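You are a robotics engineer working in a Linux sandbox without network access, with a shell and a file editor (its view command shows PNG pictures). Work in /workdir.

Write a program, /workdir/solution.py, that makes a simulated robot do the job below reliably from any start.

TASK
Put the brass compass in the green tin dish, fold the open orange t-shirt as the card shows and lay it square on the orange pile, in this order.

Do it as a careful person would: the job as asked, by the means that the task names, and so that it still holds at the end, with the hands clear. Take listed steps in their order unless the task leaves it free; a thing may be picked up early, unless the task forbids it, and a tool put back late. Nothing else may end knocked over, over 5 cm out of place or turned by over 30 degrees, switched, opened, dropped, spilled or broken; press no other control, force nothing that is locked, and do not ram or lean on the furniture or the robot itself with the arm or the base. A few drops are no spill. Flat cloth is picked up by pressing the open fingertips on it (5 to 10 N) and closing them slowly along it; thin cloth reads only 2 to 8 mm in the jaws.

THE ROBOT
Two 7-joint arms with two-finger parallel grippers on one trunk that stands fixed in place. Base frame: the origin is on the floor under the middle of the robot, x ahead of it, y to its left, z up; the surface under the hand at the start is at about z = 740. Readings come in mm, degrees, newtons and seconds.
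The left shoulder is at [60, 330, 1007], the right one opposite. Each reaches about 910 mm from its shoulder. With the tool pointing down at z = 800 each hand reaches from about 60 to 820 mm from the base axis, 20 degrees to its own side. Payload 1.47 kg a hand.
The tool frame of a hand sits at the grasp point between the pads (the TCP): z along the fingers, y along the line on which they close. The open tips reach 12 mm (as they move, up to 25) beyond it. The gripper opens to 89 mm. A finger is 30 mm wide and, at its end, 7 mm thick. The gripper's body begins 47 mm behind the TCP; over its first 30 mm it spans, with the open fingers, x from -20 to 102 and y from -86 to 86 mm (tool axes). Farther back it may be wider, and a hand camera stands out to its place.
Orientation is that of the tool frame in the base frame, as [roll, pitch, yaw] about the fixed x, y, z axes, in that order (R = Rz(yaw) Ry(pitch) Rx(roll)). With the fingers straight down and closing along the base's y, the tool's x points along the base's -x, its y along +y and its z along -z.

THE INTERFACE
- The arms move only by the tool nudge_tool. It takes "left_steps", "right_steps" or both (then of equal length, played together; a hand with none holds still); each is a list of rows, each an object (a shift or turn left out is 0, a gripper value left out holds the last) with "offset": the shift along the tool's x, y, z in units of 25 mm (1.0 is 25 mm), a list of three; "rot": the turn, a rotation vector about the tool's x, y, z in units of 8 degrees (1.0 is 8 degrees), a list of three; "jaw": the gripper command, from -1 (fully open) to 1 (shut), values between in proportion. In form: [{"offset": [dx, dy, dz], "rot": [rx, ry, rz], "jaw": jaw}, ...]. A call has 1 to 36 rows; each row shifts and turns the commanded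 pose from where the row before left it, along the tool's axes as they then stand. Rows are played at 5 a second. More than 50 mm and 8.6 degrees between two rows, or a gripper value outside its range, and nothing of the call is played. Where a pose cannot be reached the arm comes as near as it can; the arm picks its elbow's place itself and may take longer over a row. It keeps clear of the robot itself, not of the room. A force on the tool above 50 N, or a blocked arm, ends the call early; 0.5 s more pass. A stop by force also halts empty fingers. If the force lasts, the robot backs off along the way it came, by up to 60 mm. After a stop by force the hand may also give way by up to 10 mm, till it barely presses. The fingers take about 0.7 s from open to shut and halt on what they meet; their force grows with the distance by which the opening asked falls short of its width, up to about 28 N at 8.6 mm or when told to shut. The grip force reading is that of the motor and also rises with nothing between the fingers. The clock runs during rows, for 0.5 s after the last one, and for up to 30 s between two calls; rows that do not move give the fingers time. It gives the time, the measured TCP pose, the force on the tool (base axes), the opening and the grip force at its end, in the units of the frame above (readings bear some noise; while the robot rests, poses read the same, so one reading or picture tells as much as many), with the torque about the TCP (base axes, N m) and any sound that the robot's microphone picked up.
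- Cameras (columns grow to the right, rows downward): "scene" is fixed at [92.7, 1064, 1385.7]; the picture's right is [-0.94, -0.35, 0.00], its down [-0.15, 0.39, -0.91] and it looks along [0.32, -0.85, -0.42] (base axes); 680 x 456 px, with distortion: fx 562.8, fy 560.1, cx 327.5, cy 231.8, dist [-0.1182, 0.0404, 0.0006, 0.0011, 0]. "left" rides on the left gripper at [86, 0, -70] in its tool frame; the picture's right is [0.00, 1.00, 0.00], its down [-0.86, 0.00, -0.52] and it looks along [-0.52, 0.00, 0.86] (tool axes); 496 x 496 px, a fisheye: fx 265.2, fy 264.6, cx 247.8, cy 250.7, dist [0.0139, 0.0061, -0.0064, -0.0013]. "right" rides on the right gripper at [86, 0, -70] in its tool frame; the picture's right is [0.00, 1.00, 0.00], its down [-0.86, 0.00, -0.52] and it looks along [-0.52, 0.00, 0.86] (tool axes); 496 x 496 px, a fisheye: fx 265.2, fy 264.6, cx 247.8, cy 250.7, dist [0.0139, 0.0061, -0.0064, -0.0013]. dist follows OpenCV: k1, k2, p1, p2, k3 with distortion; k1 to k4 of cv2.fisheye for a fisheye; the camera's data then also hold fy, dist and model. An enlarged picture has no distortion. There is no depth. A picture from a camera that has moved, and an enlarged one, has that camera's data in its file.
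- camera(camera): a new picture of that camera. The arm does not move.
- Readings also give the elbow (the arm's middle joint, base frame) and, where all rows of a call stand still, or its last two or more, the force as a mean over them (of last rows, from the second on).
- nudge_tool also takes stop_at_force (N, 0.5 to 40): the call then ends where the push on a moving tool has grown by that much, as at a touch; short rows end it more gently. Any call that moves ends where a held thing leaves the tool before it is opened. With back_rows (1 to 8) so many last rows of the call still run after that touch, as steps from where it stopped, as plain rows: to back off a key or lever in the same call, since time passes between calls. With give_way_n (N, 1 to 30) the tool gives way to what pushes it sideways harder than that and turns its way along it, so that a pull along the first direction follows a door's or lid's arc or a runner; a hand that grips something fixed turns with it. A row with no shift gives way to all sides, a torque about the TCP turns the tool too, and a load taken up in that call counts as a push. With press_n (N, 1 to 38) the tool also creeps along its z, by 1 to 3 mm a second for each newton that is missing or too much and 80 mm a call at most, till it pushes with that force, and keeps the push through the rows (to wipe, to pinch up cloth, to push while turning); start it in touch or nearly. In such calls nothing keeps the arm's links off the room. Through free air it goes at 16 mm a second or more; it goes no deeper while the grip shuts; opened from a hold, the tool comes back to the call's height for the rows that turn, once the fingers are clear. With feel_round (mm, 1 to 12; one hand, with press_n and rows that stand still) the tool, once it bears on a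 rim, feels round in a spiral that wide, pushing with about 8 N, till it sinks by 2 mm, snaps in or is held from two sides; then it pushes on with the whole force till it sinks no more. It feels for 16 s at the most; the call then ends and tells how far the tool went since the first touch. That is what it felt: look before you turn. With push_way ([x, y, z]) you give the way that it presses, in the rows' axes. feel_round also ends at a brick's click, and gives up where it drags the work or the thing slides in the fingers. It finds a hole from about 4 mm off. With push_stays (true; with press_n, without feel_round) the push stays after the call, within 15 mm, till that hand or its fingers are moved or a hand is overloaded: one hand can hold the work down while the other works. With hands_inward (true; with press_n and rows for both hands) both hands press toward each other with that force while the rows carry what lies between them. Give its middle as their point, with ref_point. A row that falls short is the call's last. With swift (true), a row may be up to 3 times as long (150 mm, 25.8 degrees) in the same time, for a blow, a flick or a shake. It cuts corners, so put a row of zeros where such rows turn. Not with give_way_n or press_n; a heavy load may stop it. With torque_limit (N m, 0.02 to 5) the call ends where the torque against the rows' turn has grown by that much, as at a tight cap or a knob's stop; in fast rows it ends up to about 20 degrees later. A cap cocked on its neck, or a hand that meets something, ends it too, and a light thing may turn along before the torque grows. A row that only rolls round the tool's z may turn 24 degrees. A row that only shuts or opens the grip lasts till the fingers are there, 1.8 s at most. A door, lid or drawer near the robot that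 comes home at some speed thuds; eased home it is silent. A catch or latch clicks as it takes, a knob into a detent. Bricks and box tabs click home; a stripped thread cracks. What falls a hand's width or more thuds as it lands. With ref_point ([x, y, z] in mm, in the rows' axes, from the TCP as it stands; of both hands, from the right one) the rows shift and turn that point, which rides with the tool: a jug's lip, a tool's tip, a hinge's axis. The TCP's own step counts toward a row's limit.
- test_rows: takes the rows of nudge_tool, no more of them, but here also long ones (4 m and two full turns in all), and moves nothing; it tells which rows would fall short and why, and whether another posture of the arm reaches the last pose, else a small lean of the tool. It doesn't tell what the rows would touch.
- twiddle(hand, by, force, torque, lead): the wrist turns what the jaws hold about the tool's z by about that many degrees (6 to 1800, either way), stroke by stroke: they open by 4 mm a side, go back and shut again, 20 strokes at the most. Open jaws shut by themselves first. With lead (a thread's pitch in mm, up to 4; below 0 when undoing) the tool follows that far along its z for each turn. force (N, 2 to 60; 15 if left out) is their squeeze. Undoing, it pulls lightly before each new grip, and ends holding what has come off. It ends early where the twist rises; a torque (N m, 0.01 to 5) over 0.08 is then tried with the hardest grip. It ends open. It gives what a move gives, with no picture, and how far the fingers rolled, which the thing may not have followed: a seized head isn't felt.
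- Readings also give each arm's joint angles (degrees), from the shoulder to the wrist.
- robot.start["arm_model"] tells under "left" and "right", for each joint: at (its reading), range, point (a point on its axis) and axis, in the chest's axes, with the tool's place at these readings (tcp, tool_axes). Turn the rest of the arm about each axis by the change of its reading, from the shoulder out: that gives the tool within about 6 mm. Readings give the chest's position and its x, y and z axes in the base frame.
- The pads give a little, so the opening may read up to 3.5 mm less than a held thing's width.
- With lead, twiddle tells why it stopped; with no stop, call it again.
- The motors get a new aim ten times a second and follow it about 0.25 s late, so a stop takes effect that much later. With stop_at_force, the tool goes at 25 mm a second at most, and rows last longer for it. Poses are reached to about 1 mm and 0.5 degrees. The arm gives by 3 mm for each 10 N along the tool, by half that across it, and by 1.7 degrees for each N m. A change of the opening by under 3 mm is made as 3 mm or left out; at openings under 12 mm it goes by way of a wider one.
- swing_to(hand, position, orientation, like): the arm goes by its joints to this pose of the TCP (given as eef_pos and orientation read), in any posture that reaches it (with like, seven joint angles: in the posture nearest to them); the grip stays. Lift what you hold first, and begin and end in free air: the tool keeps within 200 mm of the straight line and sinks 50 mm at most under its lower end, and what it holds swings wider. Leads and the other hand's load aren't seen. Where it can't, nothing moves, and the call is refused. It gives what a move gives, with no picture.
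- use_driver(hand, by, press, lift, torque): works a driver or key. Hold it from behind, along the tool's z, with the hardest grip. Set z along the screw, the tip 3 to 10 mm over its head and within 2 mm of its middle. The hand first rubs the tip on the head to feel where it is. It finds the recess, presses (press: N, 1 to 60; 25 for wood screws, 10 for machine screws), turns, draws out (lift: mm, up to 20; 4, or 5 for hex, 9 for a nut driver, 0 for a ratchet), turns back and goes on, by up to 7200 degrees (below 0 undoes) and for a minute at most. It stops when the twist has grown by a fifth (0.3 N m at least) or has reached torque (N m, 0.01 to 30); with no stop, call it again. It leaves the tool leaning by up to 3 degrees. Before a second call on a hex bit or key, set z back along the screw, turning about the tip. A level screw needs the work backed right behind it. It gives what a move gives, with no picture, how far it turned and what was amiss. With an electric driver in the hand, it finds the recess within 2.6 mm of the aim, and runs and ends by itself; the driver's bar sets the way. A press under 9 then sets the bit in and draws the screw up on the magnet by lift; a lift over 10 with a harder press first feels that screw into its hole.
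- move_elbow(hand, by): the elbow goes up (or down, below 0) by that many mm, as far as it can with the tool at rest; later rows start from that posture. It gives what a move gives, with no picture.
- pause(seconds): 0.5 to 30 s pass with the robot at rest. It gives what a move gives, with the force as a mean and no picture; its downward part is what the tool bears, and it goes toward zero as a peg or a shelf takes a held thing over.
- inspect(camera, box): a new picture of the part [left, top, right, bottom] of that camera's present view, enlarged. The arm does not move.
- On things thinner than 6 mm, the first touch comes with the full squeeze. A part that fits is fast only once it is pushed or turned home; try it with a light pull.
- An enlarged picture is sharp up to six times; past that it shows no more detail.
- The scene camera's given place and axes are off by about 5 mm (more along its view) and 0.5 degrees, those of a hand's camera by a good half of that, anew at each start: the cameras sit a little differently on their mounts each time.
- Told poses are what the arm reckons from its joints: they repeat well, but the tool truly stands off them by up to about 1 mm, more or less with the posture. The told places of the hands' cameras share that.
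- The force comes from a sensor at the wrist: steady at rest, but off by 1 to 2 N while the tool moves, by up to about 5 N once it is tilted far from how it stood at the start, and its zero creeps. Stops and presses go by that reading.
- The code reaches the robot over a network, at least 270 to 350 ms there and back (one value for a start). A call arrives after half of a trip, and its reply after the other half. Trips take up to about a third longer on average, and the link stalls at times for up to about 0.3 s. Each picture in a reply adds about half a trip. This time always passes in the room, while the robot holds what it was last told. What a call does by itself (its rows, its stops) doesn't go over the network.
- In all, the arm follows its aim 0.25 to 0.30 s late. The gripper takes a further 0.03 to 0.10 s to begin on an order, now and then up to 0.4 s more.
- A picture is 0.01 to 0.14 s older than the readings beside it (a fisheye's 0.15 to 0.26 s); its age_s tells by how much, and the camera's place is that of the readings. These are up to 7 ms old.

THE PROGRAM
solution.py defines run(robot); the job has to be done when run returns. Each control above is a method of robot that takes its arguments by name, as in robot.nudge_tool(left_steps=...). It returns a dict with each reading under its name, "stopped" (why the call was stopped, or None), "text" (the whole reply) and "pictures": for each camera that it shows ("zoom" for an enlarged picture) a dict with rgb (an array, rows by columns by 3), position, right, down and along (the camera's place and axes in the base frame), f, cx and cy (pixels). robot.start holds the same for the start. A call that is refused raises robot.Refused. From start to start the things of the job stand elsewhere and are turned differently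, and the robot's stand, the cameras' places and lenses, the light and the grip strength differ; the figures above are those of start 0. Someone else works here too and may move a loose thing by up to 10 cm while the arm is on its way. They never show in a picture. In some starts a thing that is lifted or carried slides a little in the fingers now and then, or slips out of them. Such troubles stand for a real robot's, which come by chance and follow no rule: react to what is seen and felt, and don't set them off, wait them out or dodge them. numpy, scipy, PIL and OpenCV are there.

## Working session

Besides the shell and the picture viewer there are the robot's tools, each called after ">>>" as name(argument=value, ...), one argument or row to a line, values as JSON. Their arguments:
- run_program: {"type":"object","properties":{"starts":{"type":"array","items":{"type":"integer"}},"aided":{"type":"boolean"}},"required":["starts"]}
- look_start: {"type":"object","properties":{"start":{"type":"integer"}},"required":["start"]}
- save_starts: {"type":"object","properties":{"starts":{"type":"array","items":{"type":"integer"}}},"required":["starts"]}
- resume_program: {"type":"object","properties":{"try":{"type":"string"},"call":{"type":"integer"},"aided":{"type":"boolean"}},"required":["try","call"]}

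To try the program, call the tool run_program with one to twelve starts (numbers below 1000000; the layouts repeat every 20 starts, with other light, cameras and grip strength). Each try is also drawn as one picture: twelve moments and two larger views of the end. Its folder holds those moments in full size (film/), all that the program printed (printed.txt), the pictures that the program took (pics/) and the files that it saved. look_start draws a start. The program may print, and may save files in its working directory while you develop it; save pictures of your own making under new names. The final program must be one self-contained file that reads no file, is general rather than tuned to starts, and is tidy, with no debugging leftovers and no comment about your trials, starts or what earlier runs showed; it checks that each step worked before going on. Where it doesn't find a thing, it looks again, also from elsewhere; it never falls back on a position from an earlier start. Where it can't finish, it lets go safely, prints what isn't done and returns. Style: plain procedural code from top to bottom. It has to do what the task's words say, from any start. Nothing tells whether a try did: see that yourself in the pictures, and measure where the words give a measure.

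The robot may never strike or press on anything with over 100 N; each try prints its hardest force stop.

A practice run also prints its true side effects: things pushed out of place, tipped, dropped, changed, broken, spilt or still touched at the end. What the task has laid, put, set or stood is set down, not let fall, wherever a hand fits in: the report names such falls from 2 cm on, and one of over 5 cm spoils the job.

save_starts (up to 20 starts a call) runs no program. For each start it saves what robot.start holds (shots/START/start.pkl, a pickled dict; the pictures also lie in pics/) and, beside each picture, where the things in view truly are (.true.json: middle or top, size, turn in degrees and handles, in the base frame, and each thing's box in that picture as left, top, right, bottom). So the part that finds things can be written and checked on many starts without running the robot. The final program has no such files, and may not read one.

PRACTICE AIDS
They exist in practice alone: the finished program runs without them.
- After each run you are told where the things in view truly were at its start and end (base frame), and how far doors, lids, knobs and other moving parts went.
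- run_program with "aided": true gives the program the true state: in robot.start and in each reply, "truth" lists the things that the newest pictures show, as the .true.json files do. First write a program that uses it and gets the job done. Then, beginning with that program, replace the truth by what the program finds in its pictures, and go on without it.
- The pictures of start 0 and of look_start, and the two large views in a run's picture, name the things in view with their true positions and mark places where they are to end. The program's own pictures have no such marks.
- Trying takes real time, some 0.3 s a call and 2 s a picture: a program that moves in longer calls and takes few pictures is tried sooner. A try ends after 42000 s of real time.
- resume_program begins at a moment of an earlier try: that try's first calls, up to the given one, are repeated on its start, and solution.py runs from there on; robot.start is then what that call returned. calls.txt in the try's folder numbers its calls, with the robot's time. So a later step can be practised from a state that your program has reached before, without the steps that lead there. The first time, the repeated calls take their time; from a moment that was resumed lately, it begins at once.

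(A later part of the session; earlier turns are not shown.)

>>> run_program(
  starts=[20,21,22,23,25,27,29,31,32,34,35,38],
  aided=true,
)

```text
start 20: the program ran to its end; ended at 37 s after 21 calls; force stops 0; side effects: none; picture: runs/010_start20/film.png
truly, at the start (base frame, mm): brass compass middle [410.0, -119.0, 791.0], turned -60.0 degrees; compass dish top [671.0, -208.0, 744.0], turned -109.0 degrees; orange t-shirt middle [503.0, 269.0, 742.0], its own corners (two of the hem, then the upper outer ends) [[253.0, 406.0, 742.0], [293.0, 76.0, 742.0], [647.0, 32.0, 743.0], [587.0, 533.0, 743.0]], the middle of its top edge [704.0, 293.0, 742.0], 100% lying open; folded orange t-shirt middle [415.0, -124.0, 771.0], turned -84.0 degrees; folded orange t-shirt middle [427.0, -115.0, 750.0], turned -86.0 degrees; green tin dish middle [671.0, -208.0, 750.0], turned -109.0 degrees
truly, at the end (base frame, mm): brass compass middle [666.0, -207.0, 753.0], turned -79.0 degrees; compass dish top [671.0, -208.0, 744.0], turned -109.0 degrees; orange t-shirt middle [503.0, 269.0, 742.0], its own corners (two of the hem, then the upper outer ends) [[253.0, 406.0, 742.0], [293.0, 76.0, 742.0], [647.0, 32.0, 743.0], [587.0, 533.0, 743.0]], the middle of its top edge [704.0, 293.0, 742.0], 100% lying open; folded orange t-shirt middle [415.0, -124.0, 771.0], turned -84.0 degrees; folded orange t-shirt middle [427.0, -115.0, 750.0], turned -86.0 degrees; green tin dish middle [671.0, -208.0, 750.0], turned -109.0 degrees
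top 781.2
Done: the compass is in the dish and the folded t-shirt lies on the pile.

start 21: the program ran to its end; ended at 67 s after 38 calls; force stops 0; side effects: none; picture: runs/010_start21/film.png
truly, at the start (base frame, mm): brass compass middle [354.0, -209.0, 791.0], turned -58.0 degrees; compass dish top [596.0, -239.0, 744.0], turned -113.0 degrees; orange t-shirt middle [471.0, 166.0, 742.0], its own corners (two of the hem, then the upper outer ends) [[221.0, 303.0, 742.0], [262.0, -28.0, 742.0], [616.0, -71.0, 743.0], [554.0, 430.0, 743.0]], the middle of its top edge [672.0, 191.0, 742.0], 100% lying open; green tin dish middle [596.0, -239.0, 750.0], turned -113.0 degrees; folded orange t-shirt middle [359.0, -213.0, 771.0], turned -82.0 degrees; folded orange t-shirt middle [371.0, -202.0, 750.0], turned -84.0 degrees; folding card middle [785.0, -140.0, 873.0], turned -92.0 degrees
truly, at the end (base frame, mm): brass compass middle [599.0, -239.0, 753.0], turned -86.0 degrees; compass dish top [601.0, -233.0, 744.0], turned -116.0 degrees; orange t-shirt middle [471.0, 166.0, 742.0], its own corners (two of the hem, then the upper outer ends) [[221.0, 303.0, 742.0], [262.0, -28.0, 742.0], [616.0, -71.0, 743.0], [554.0, 430.0, 743.0]], the middle of its top edge [672.0, 191.0, 742.0], 100% lying open; folded orange t-shirt middle [359.0, -213.0, 771.0], turned -82.0 degrees; folded orange t-shirt middle [371.0, -202.0, 750.0], turned -84.0 degrees; green tin dish middle [601.0, -233.0, 750.0], turned -116.0 degrees; folding card middle [785.0, -140.0, 873.0], turned -92.0 degrees
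top 780.1
Done: the compass is in the dish and the folded t-shirt lies on the pile.

start 22: the program ran to its end; ended at 38 s after 21 calls; force stops 0; side effects: none; picture: runs/010_start22/film.png
truly, at the start (base frame, mm): brass compass middle [425.0, -266.0, 791.0], turned -44.0 degrees; compass dish top [649.0, -274.0, 744.0], turned -80.0 degrees; orange t-shirt middle [512.0, 180.0, 742.0], its own corners (two of the hem, then the upper outer ends) [[262.0, 317.0, 742.0], [303.0, -14.0, 742.0], [657.0, -56.0, 743.0], [595.0, 444.0, 743.0]], the middle of its top edge [713.0, 205.0, 742.0], 100% lying open; folded orange t-shirt middle [431.0, -269.0, 771.0], turned -68.0 degrees; folded orange t-shirt middle [439.0, -261.0, 750.0], turned -70.0 degrees; green tin dish middle [649.0, -274.0, 750.0], turned -80.0 degrees; folding card middle [823.0, -177.0, 873.0], turned -90.0 degrees
truly, at the end (base frame, mm): brass compass middle [654.0, -276.0, 753.0], turned -34.0 degrees; compass dish top [649.0, -274.0, 744.0], turned -80.0 degrees; orange t-shirt middle [512.0, 180.0, 742.0], its own corners (two of the hem, then the upper outer ends) [[262.0, 317.0, 742.0], [303.0, -14.0, 742.0], [657.0, -56.0, 743.0], [595.0, 444.0, 743.0]], the middle of its top edge [713.0, 205.0, 742.0], 100% lying open; folded orange t-shirt middle [431.0, -269.0, 771.0], turned -68.0 degrees; folded orange t-shirt middle [439.0, -261.0, 750.0], turned -70.0 degrees; green tin dish middle [649.0, -274.0, 750.0], turned -80.0 degrees; folding card middle [823.0, -177.0, 873.0], turned -90.0 degrees
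top 779.9
Done: the compass is in the dish and the folded t-shirt lies on the pile.

start 23: the program ran to its end; ended at 48 s after 31 calls; force stops 0; side effects: brass compass was let fall 4 cm into its place; picture: runs/010_start23/film.png
truly, at the start (base frame, mm): brass compass middle [445.0, -240.0, 791.0], turned -65.0 degrees; compass dish top [684.0, -304.0, 744.0], turned -92.0 degrees; orange t-shirt middle [553.0, 149.0, 742.0], its own corners (two of the hem, then the upper outer ends) [[304.0, 287.0, 742.0], [343.0, -43.0, 742.0], [696.0, -88.0, 743.0], [637.0, 413.0, 743.0]], the middle of its top edge [754.0, 173.0, 742.0], 100% lying open; folded orange t-shirt middle [450.0, -244.0, 771.0], turned -88.0 degrees; folded orange t-shirt middle [460.0, -240.0, 750.0], turned -91.0 degrees; green tin dish middle [684.0, -304.0, 750.0], turned -92.0 degrees
truly, at the end (base frame, mm): brass compass middle [582.0, -302.0, 764.0], turned -143.0 degrees; compass dish top [684.0, -304.0, 744.0], turned -92.0 degrees; orange t-shirt middle [553.0, 149.0, 742.0], its own corners (two of the hem, then the upper outer ends) [[304.0, 287.0, 742.0], [343.0, -43.0, 742.0], [696.0, -88.0, 743.0], [637.0, 413.0, 743.0]], the middle of its top edge [754.0, 173.0, 742.0], 100% lying open; folded orange t-shirt middle [449.0, -244.0, 771.0], turned -89.0 degrees; folded orange t-shirt middle [460.0, -240.0, 750.0], turned -91.0 degrees
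Not done: put the compass in the dish; fold the t-shirt and lay it square on the pile (the compass was not found).

start 25: the program ran to its end; ended at 74 s after 47 calls; force stops 0; side effects: none; picture: runs/010_start25/film.png
truly, at the start (base frame, mm): brass compass middle [394.0, -259.0, 791.0], turned -59.0 degrees; compass dish top [669.0, -198.0, 744.0], turned -97.0 degrees; orange t-shirt middle [521.0, 166.0, 742.0], its own corners (two of the hem, then the upper outer ends) [[271.0, 303.0, 742.0], [312.0, -28.0, 742.0], [666.0, -71.0, 743.0], [604.0, 431.0, 743.0]], the middle of its top edge [722.0, 191.0, 742.0], 100% lying open; green tin dish middle [669.0, -198.0, 750.0], turned -97.0 degrees; folded orange t-shirt middle [399.0, -263.0, 771.0], turned -83.0 degrees; folded orange t-shirt middle [411.0, -254.0, 750.0], turned -86.0 degrees; folding card middle [851.0, -72.0, 873.0], turned -91.0 degrees
truly, at the end (base frame, mm): brass compass middle [674.0, -199.0, 753.0], turned -72.0 degrees; compass dish top [669.0, -198.0, 744.0], turned -97.0 degrees; orange t-shirt middle [521.0, 166.0, 742.0], its own corners (two of the hem, then the upper outer ends) [[271.0, 303.0, 742.0], [312.0, -28.0, 742.0], [666.0, -71.0, 743.0], [604.0, 431.0, 743.0]], the middle of its top edge [722.0, 191.0, 742.0], 100% lying open; folded orange t-shirt middle [399.0, -263.0, 771.0], turned -83.0 degrees; folded orange t-shirt middle [411.0, -254.0, 750.0], turned -86.0 degrees; green tin dish middle [669.0, -198.0, 750.0], turned -97.0 degrees
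Not done: put the compass in the dish; fold the t-shirt and lay it square on the pile (the compass was not found).

start 27: the program ran to its end; ended at 46 s after 31 calls; force stops 0; side effects: brass compass was let fall 4 cm into its place; picture: runs/010_start27/film.png
truly, at the start (base frame, mm): brass compass middle [398.0, -258.0, 791.0], turned -60.0 degrees; compass dish top [628.0, -244.0, 744.0], turned -96.0 degrees; orange t-shirt middle [521.0, 166.0, 742.0], its own corners (two of the hem, then the upper outer ends) [[271.0, 303.0, 742.0], [312.0, -28.0, 742.0], [666.0, -71.0, 743.0], [604.0, 431.0, 743.0]], the middle of its top edge [722.0, 191.0, 742.0], 100% lying open; folded orange t-shirt middle [403.0, -262.0, 771.0], turned -84.0 degrees; folded orange t-shirt middle [415.0, -254.0, 750.0], turned -86.0 degrees; green tin dish middle [628.0, -244.0, 750.0], turned -96.0 degrees; folding card middle [832.0, -181.0, 873.0], turned -87.0 degrees
truly, at the end (base frame, mm): brass compass middle [534.0, -246.0, 765.0], turned -73.0 degrees; compass dish top [628.0, -244.0, 744.0], turned -96.0 degrees; orange t-shirt middle [521.0, 166.0, 742.0], its own corners (two of the hem, then the upper outer ends) [[271.0, 303.0, 742.0], [312.0, -28.0, 742.0], [666.0, -71.0, 743.0], [604.0, 431.0, 743.0]], the middle of its top edge [722.0, 191.0, 742.0], 100% lying open; folded orange t-shirt middle [403.0, -262.0, 771.0], turned -84.0 degrees; folded orange t-shirt middle [415.0, -254.0, 750.0], turned -86.0 degrees; green tin dish middle [628.0, -244.0, 750.0], turned -96.0 degrees
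Not done: put the compass in the dish; fold the t-shirt and lay it square on the pile (the compass was not found).

start 29: the program ran to its end; ended at 86 s after 51 calls; force stops 0; side effects: brass compass was let fall 4 cm into its place; picture: runs/010_start29/film.png
truly, at the start (base frame, mm): brass compass middle [380.0, -172.0, 791.0], turned -67.0 degrees; compass dish top [598.0, -186.0, 744.0], turned -85.0 degrees; orange t-shirt middle [471.0, 216.0, 742.0], its own corners (two of the hem, then the upper outer ends) [[221.0, 353.0, 742.0], [262.0, 22.0, 742.0], [616.0, -21.0, 743.0], [554.0, 480.0, 743.0]], the middle of its top edge [672.0, 241.0, 742.0], 100% lying open; folded orange t-shirt middle [385.0, -177.0, 771.0], turned -91.0 degrees; folded orange t-shirt middle [395.0, -175.0, 750.0], turned -93.0 degrees; green tin dish middle [598.0, -186.0, 750.0], turned -85.0 degrees; folding card middle [779.0, -138.0, 873.0], turned -91.0 degrees
truly, at the end (base frame, mm): brass compass middle [529.0, -187.0, 760.0], turned -67.0 degrees; compass dish top [599.0, -186.0, 744.0], turned -85.0 degrees; orange t-shirt middle [471.0, 216.0, 742.0], its own corners (two of the hem, then the upper outer ends) [[221.0, 353.0, 742.0], [262.0, 22.0, 742.0], [616.0, -21.0, 743.0], [554.0, 480.0, 743.0]], the middle of its top edge [672.0, 241.0, 742.0], 100% lying open; green tin dish middle [599.0, -186.0, 750.0], turned -85.0 degrees; folded orange t-shirt middle [384.0, -177.0, 771.0], turned -91.0 degrees; folded orange t-shirt middle [394.0, -175.0, 750.0], turned -93.0 degrees; folding card middle [779.0, -138.0, 873.0], turned -91.0 degrees
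Not done: put the compass in the dish; fold the t-shirt and lay it square on the pile (the compass would not stay in the dish).

start 31: the program ran to its end; ended at 47 s after 31 calls; force stops 0; side effects: brass compass was let fall 4 cm into its place; picture: runs/010_start31/film.png
truly, at the start (base frame, mm): brass compass middle [405.0, -257.0, 791.0], turned -62.0 degrees; compass dish top [631.0, -222.0, 744.0], turned -78.0 degrees; orange t-shirt middle [521.0, 216.0, 742.0], its own corners (two of the hem, then the upper outer ends) [[271.0, 353.0, 742.0], [312.0, 22.0, 742.0], [666.0, -21.0, 743.0], [604.0, 481.0, 743.0]], the middle of its top edge [722.0, 241.0, 742.0], 100% lying open; folded orange t-shirt middle [410.0, -261.0, 771.0], turned -86.0 degrees; folded orange t-shirt middle [422.0, -255.0, 750.0], turned -89.0 degrees; green tin dish middle [631.0, -222.0, 750.0], turned -78.0 degrees
truly, at the end (base frame, mm): brass compass middle [606.0, -233.0, 762.0], turned -65.0 degrees; compass dish top [631.0, -222.0, 744.0], turned -78.0 degrees; orange t-shirt middle [521.0, 216.0, 742.0], its own corners (two of the hem, then the upper outer ends) [[271.0, 353.0, 742.0], [312.0, 22.0, 742.0], [666.0, -21.0, 743.0], [604.0, 481.0, 743.0]], the middle of its top edge [722.0, 241.0, 742.0], 100% lying open; folded orange t-shirt middle [410.0, -261.0, 771.0], turned -86.0 degrees; folded orange t-shirt middle [422.0, -255.0, 750.0], turned -89.0 degrees; green tin dish middle [631.0, -222.0, 750.0], turned -78.0 degrees
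Not done: put the compass in the dish; fold the t-shirt and lay it square on the pile (the compass was not found).

start 32: the program ran to its end; ended at 38 s after 21 calls; force stops 0; side effects: none; picture: runs/010_start32/film.png
truly, at the start (base frame, mm): brass compass middle [363.0, -168.0, 791.0], turned -82.0 degrees; compass dish top [604.0, -73.0, 744.0], turned -71.0 degrees; orange t-shirt middle [471.0, 266.0, 742.0], its own corners (two of the hem, then the upper outer ends) [[221.0, 403.0, 742.0], [261.0, 72.0, 742.0], [616.0, 29.0, 743.0], [554.0, 530.0, 743.0]], the middle of its top edge [672.0, 291.0, 742.0], 100% lying open; folded orange t-shirt middle [366.0, -174.0, 771.0], turned -106.0 degrees; folded orange t-shirt middle [376.0, -173.0, 750.0], turned -108.0 degrees; green tin dish middle [604.0, -73.0, 750.0], turned -71.0 degrees; folding card middle [794.0, -1.0, 873.0], turned -87.0 degrees
truly, at the end (base frame, mm): brass compass middle [604.0, -75.0, 753.0], turned -62.0 degrees; compass dish top [604.0, -73.0, 744.0], turned -71.0 degrees; orange t-shirt middle [471.0, 266.0, 742.0], its own corners (two of the hem, then the upper outer ends) [[221.0, 403.0, 742.0], [261.0, 72.0, 742.0], [616.0, 29.0, 743.0], [554.0, 530.0, 743.0]], the middle of its top edge [672.0, 291.0, 742.0], 100% lying open; folded orange t-shirt middle [366.0, -174.0, 771.0], turned -106.0 degrees; folded orange t-shirt middle [376.0, -173.0, 750.0], turned -108.0 degrees; green tin dish middle [604.0, -73.0, 750.0], turned -71.0 degrees; folding card middle [794.0, -1.0, 873.0], turned -87.0 degrees
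top 780.0
Done: the compass is in the dish and the folded t-shirt lies on the pile.

start 34: the program ran to its end; ended at 35 s after 21 calls; force stops 0; side effects: none; picture: runs/010_start34/film.png
truly, at the start (base frame, mm): brass compass middle [344.0, -270.0, 791.0], turned -66.0 degrees; compass dish top [600.0, -254.0, 744.0], turned -98.0 degrees; orange t-shirt middle [471.0, 166.0, 742.0], its own corners (two of the hem, then the upper outer ends) [[221.0, 303.0, 742.0], [262.0, -28.0, 742.0], [616.0, -71.0, 743.0], [554.0, 430.0, 743.0]], the middle of its top edge [672.0, 191.0, 742.0], 100% lying open; folded orange t-shirt middle [349.0, -275.0, 771.0], turned -89.0 degrees; folded orange t-shirt middle [359.0, -272.0, 750.0], turned -92.0 degrees; green tin dish middle [600.0, -254.0, 750.0], turned -98.0 degrees
truly, at the end (base frame, mm): brass compass middle [601.0, -256.0, 753.0], turned -73.0 degrees; compass dish top [600.0, -254.0, 744.0], turned -98.0 degrees; orange t-shirt middle [471.0, 166.0, 742.0], its own corners (two of the hem, then the upper outer ends) [[221.0, 303.0, 742.0], [262.0, -28.0, 742.0], [616.0, -71.0, 743.0], [554.0, 430.0, 743.0]], the middle of its top edge [672.0, 191.0, 742.0], 100% lying open; folded orange t-shirt middle [349.0, -275.0, 771.0], turned -89.0 degrees; folded orange t-shirt middle [359.0, -271.0, 750.0], turned -92.0 degrees; green tin dish middle [600.0, -254.0, 750.0], turned -98.0 degrees
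top 780.2
Done: the compass is in the dish and the folded t-shirt lies on the pile.

start 35: the program ran to its end; ended at 65 s after 38 calls; force stops 0; side effects: none; picture: runs/010_start35/film.png
truly, at the start (base frame, mm): brass compass middle [350.0, -144.0, 791.0], turned -60.0 degrees; compass dish top [571.0, -126.0, 744.0], turned -91.0 degrees; orange t-shirt middle [471.0, 266.0, 742.0], its own corners (two of the hem, then the upper outer ends) [[221.0, 403.0, 742.0], [262.0, 72.0, 742.0], [616.0, 29.0, 743.0], [554.0, 530.0, 743.0]], the middle of its top edge [672.0, 290.0, 742.0], 100% lying open; folded orange t-shirt middle [356.0, -149.0, 771.0], turned -84.0 degrees; folded orange t-shirt middle [367.0, -140.0, 750.0], turned -86.0 degrees; green tin dish middle [571.0, -126.0, 750.0], turned -91.0 degrees; folding card middle [785.0, -31.0, 873.0], turned -87.0 degrees
truly, at the end (base frame, mm): brass compass middle [576.0, -127.0, 753.0], turned -64.0 degrees; compass dish top [573.0, -125.0, 744.0], turned -91.0 degrees; orange t-shirt middle [471.0, 266.0, 742.0], its own corners (two of the hem, then the upper outer ends) [[221.0, 403.0, 742.0], [262.0, 72.0, 742.0], [616.0, 29.0, 743.0], [554.0, 530.0, 743.0]], the middle of its top edge [672.0, 290.0, 742.0], 100% lying open; folded orange t-shirt middle [356.0, -149.0, 771.0], turned -84.0 degrees; folded orange t-shirt middle [367.0, -140.0, 750.0], turned -86.0 degrees; green tin dish middle [573.0, -125.0, 750.0], turned -91.0 degrees; folding card middle [785.0, -31.0, 873.0], turned -87.0 degrees
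top 780.4
Done: the compass is in the dish and the folded t-shirt lies on the pile.

start 38: the program ran to its end; ended at 37 s after 21 calls; force stops 0; side effects: none; picture: runs/010_start38/film.png
truly, at the start (base frame, mm): brass compass middle [426.0, -194.0, 791.0], turned -72.0 degrees; compass dish top [647.0, -200.0, 744.0], turned -102.0 degrees; orange t-shirt middle [521.0, 166.0, 742.0], its own corners (two of the hem, then the upper outer ends) [[271.0, 303.0, 742.0], [312.0, -28.0, 742.0], [666.0, -71.0, 743.0], [604.0, 431.0, 743.0]], the middle of its top edge [722.0, 191.0, 742.0], 100% lying open; folded orange t-shirt middle [431.0, -200.0, 771.0], turned -96.0 degrees; folded orange t-shirt middle [441.0, -202.0, 750.0], turned -99.0 degrees; green tin dish middle [647.0, -200.0, 750.0], turned -102.0 degrees; folding card middle [842.0, -181.0, 873.0], turned -88.0 degrees
truly, at the end (base frame, mm): brass compass middle [644.0, -200.0, 753.0], turned -84.0 degrees; compass dish top [647.0, -200.0, 744.0], turned -102.0 degrees; orange t-shirt middle [521.0, 166.0, 742.0], its own corners (two of the hem, then the upper outer ends) [[271.0, 303.0, 742.0], [312.0, -28.0, 742.0], [666.0, -71.0, 743.0], [604.0, 431.0, 743.0]], the middle of its top edge [722.0, 191.0, 742.0], 100% lying open; folded orange t-shirt middle [431.0, -200.0, 771.0], turned -96.0 degrees; folded orange t-shirt middle [441.0, -202.0, 750.0], turned -99.0 degrees; green tin dish middle [647.0, -200.0, 750.0], turned -102.0 degrees; folding card middle [842.0, -181.0, 873.0], turned -88.0 degrees
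top 780.3
Done: the compass is in the dish and the folded t-shirt lies on the pile.
```

```bash
cd /workdir; ls; cat mk.sh; wc -l src/*; cat src/a_head.py; cat src/b_see.py
```

```text
data.py
exp
geo.py
ik.py
mk.sh
multi.py
ov.py
pics
rect.py
runs
sheet.py
shots
solution.py
src
start0
strip.py
t1.py
t2.py
t3.py
t4.py
view
#!/bin/bash
cd /workdir; cat src/a_head.py src/b_see.py src/c_move.py src/d_job.py "$@" > solution.py
   66 src/a_head.py
  153 src/b_see.py
  123 src/c_move.py
  277 src/d_job.py
   47 src/dev.py
  666 total
"""Put the compass in the dish, fold the t-shirt and lay it on the pile.

The fold is the card's: both sides go to the back, then the hem goes behind the
collar. Each fold line is pinched up with both hands, lifted till the loose part
hangs, and laid down over that part, so the shirt stays face up throughout.

Lengths are in mm and angles in degrees. A place is (x, y, yaw) in the base
frame. A thing's own axes are u (for a shirt: from hem to collar) and v (left).
"""
import cv2
import numpy as np
from scipy.spatial.transform import Rotation

TABLE = 740.0
SHOULDERS = {"left": np.array([60.0, 330.0, 1007.0]), "right": np.array([60.0, -330.0, 1007.0])}
SIDES = {"left": 1, "right": -1}
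FINGER = 25.0        # from the TCP to the shut fingertips
WIDE = 89.0          # the gripper's full opening

COMPASS_WIDTH, COMPASS_HEIGHT = 50.0, 19.0
DISH_HEIGHT = 20.0
PILE_HEIGHT = 42.0   # nominal; it is felt before the shirt is laid on it
FOLD_V = 85.0        # the side folds, from the shirt's middle line
FOLD_U = 222.0       # the cross fold, from the hem

# Left halves of outlines, as (u, v).
COLLAR = [(434, 68), (447, 54), (436, 30), (433, 0)]
OPEN_HALF = [(-2, 0), (-2, 166), (259, 167), (247, 203), (337, 260), (400, 157)] + COLLAR
FOLDED_HALF = [(-2, 0), (-2, FOLD_V + 4), (426, FOLD_V + 2)] + COLLAR
PILE_HALF = [(-114, 0), (-112, 56), (-105, 78), (-88, 88), (80, 91), (90, 82), (98, 60),
             (107, 50), (98, 25), (96, 0)]
DISH_HALF = [(-51, 0), (-51, 50), (-40, 60), (40, 60), (51, 50), (51, 0)]
DIAL_HALF = [(-22 * np.cos(a), 22 * np.sin(a)) for a in np.linspace(0, np.pi, 13)]


class Unfinished(Exception):
    """The job can't go on; the message says why."""


# ---------------------------------------------------------------- geometry

def turn(axis, angle):
    return Rotation.from_euler(axis, angle, degrees=True).as_matrix()


def at(place, u, v, z):
    """The base-frame point that lies at (u, v) of a place, at height z."""
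    c, s = np.cos(np.radians(place[2])), np.sin(np.radians(place[2]))
    return np.stack(np.broadcast_arrays(place[0] + c * u - s * v, place[1] + s * u + c * v, z), -1)


def own(place, points):
    """The (u, v) of base-frame points in a place's axes."""
    return (np.asarray(points)[..., :2] - place[:2]) @ turn("z", place[2])[:2, :2]


def outline(left_half, right_half=None):
    right = np.array(right_half or left_half, float)[-2:0:-1] * [1, -1]
    return np.vstack([np.array(left_half, float), right])


def depth_inside(thing, place, point):
    """How far a point lies inside a thing's outline (below 0: outside)."""
    u, v = own(place, point)
    return cv2.pointPolygonTest(thing["outline"].astype(np.float32), (float(u), float(v)), True)


# ---------------------------------------------------------------- seeing

def orangeness(rgb):
    red, green = rgb[..., 0] + 1, rgb[..., 1]
    return np.where(red > 70, np.clip((0.76 - green / red) / 0.12, -2, 2), np.nan)


def greenness(rgb):
    red, green, blue = rgb[..., 0], rgb[..., 1], rgb[..., 2]
    return np.clip(((green - np.maximum(red, blue)) / (green + 20) - 0.04) / 0.06, -2, 2)


def whiteness(rgb):
    return (rgb.min(-1) - 160) / 70


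def describe(name, shape, tone, height, band, yaws):
    """What a thing looks like from above: its outline, at that height over what it
    lies on, has that tone inside and lacks it for at least `band` mm outside."""
    return {"name": name, "outline": shape, "tone": tone, "height": height, "band": band, "yaws": yaws}


UPRIGHT = range(-44, 45, 4)
OPEN_SHIRT = describe("open t-shirt", outline(OPEN_HALF), orangeness, 3, 16, UPRIGHT)
HALF_SHIRT = describe("half-folded t-shirt", outline(OPEN_HALF, FOLDED_HALF), orangeness, 5, 16, UPRIGHT)
STRIP = describe("t-shirt with its sides in", outline(FOLDED_HALF), orangeness, 8, 16, UPRIGHT)
PILE = describe("pile", outline(PILE_HALF), orangeness, PILE_HEIGHT - 8, 14, UPRIGHT)
DISH = describe("dish", outline(DISH_HALF), greenness, 14, 9, range(-90, 90, 10))
COMPASS = describe("compass", outline(DIAL_HALF), whiteness, COMPASS_HEIGHT, 4, [0])


def sample(picture, values, points):
    """A per-pixel map of a hand camera's picture, read at base-frame points (nan: unseen)."""
    rays = points - picture["position"]
    x, y, z = (rays @ np.array(picture[axis]) for axis in ("right", "down", "along"))
    radius = np.hypot(x, y) + 1e-9
    angle = np.arctan2(radius, z)
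    scale = angle * (1 + sum(k * angle ** (2 * i + 2) for i, k in enumerate(picture["dist"]))) / radius
    column = picture["cx"] + picture["f"] * x * scale
    row = picture["cy"] + picture["fy"] * y * scale
    read = cv2.remap(values.astype(np.float32), column.astype(np.float32), row.astype(np.float32),
                     cv2.INTER_LINEAR, borderValue=np.nan)
    own_gripper = row > 0.8 * values.shape[0]
    return np.where((angle > 1.05) | own_gripper, np.nan, read)


def tone_map(picture, thing):
    return thing["tone"](picture["rgb"].astype(np.float32))


def candidates(picture, thing, z, near, within):
    """The places that match a thing's outline best, in a view straightened onto the plane z."""
    step = thing["band"] / 3
    size = int((np.linalg.norm(thing["outline"], axis=1).max() + thing["band"]) / step) + 1
    count = int(within / step)
    axis = np.arange(-count - size, count + size + 1) * step
    ground = at((near[0], near[1], 0), axis[:, None], axis[None, :], z)
    view = np.clip(np.nan_to_num(sample(picture, tone_map(picture, thing), ground)), -1, 1)
    scores = []
    for yaw in thing["yaws"]:
        corners = at((0, 0, yaw), *thing["outline"].T, 0)[:, 1::-1] / step + size
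        shape = np.zeros((2 * size + 1, 2 * size + 1), np.uint8)
        cv2.fillPoly(shape, [np.round(corners * 16).astype(np.int32)], 1, shift=4)
        brush = cv2.getStructuringElement(cv2.MORPH_ELLIPSE, (7, 7))
        inner, outer = shape - cv2.erode(shape, brush), cv2.dilate(shape, brush) - shape
        pattern = (inner / inner.sum() - outer / outer.sum()).astype(np.float32)
        scores.append(cv2.matchTemplate(view, pattern, cv2.TM_CCORR))
    best, best_yaw = np.max(scores, 0), np.argmax(scores, 0)
    places = []
    for _ in range(5):
        i, j = np.unravel_index(best.argmax(), best.shape)
        places.append(np.array([near[0] + (i - count) * step, near[1] + (j - count) * step,
                                thing["yaws"][best_yaw[i, j]]]))
        best[max(i - 12, 0):i + 13, max(j - 12, 0):j + 13] = -np.inf
    return places


def rim_points(shape, spacing):
    """Points along an outline, with its outward normals there."""
    points, normals = [], []
    for start, end in zip(shape, np.roll(shape, -1, 0)):
        length = np.linalg.norm(end - start)
        count = max(int(length / spacing), 1)
        for share in (np.arange(count) + 0.5) / count:
            points.append(start + share * (end - start))
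            normals.append(np.array([start[1] - end[1], end[0] - start[0]]) / length)
    return np.array(points), np.array(normals)


def edge_offsets(pictures, thing, place, z, reach):
    """For the outline's points in view: (u, v), normal, and how far outside of them
    the thing's edge lies (nan where there is none within reach)."""
    points, normals = rim_points(thing["outline"], thing["band"] / 2)
    width = int(np.clip(thing["band"] / 3, 2, 4))
    steps = np.arange(-reach - width, reach + width) + 0.5
    lines = points[:, None] + normals[:, None] * steps[:, None]
    kernel = np.r_[np.ones(width), -np.ones(width)] / width
    found = []
    for picture in pictures:
        profiles = sample(picture, tone_map(picture, thing), at(place, lines[..., 0], lines[..., 1], z))
        drops = np.lib.stride_tricks.sliding_window_view(profiles, 2 * width, axis=1) @ kernel
        seen = ~np.isnan(drops).any(1)
        offsets = np.where(drops[seen].max(1) > 0.45, drops[seen].argmax(1) - reach, np.nan)
        found.append(np.column_stack([points[seen], normals[seen], offsets]))
    found = np.vstack(found)
    return found[:, :2], found[:, 2:4], found[:, 4]


def fit(pictures, thing, place, z):
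    """Settle an outline on the edges near it. Gives the place, and the shares of the
    outline that are in view and, of those, that lie on an edge."""
    place = np.array(place, float)
    band = thing["band"]
    size = np.linalg.norm(thing["outline"], axis=1).max()
    for reach in (band + 2, band + 2, band // 2 + 2, band // 2 + 2):
        points, normals, offsets = edge_offsets(pictures, thing, place, z, reach)
        hit = ~np.isnan(offsets)
        (u, v), (nu, nv) = points[hit].T, normals[hit].T
        effect = np.column_stack([nu, nv, (u * nv - v * nu) / size])
        change = np.zeros(3)
        for _ in range(5):
            weight = 1 / (1 + ((offsets[hit] - effect @ change) / (reach / 3)) ** 2)
            change = np.linalg.solve(effect.T * weight @ effect + 0.1 * np.eye(3), effect.T * weight @ offsets[hit])
        place = np.r_[at(place, change[0], change[1], 0)[:2], place[2] + np.degrees(change[2] / size)]
    in_view = len(offsets) / len(rim_points(thing["outline"], band / 2)[0])
    on_edge = np.sum(np.abs(offsets) <= band / 2 + 1) / max(len(offsets), 1)
    return place, in_view, on_edge


def locate(picture, thing, near, within, support=TABLE):
    """A thing's place in a picture, or None."""
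    z = support + thing["height"]
    fits = [fit([picture], thing, place, z) for place in candidates(picture, thing, z, near, within)]
    place, in_view, on_edge = max(fits, key=lambda result: result[1] * result[2])
    return place if in_view > 0.7 and on_edge > 0.75 else None


def locate_compass(picture, pile, near, within):
    """The compass's middle and the height of what it lies on, or None."""
    for support in (TABLE + PILE_HEIGHT, TABLE + 2):
        place = locate(picture, COMPASS, near, within, support)
        if place is not None and (depth_inside(PILE, pile, place) > 0) == (support > TABLE + 10):
            return np.array([place[0], place[1], support])
    return None


def print_middle(picture, place, us, z):
    """The (u, v) of the white chest print between two values of u, or None if there is none."""
    u, v = np.meshgrid(np.arange(*us, 2.0), np.arange(-70, 71, 2.0))
    white = sample(picture, tone_map(picture, PILE), at(place, u, v, z)) < -0.3
    return np.array([u[white].mean(), v[white].mean()]) if white.sum() > 200 else None
```

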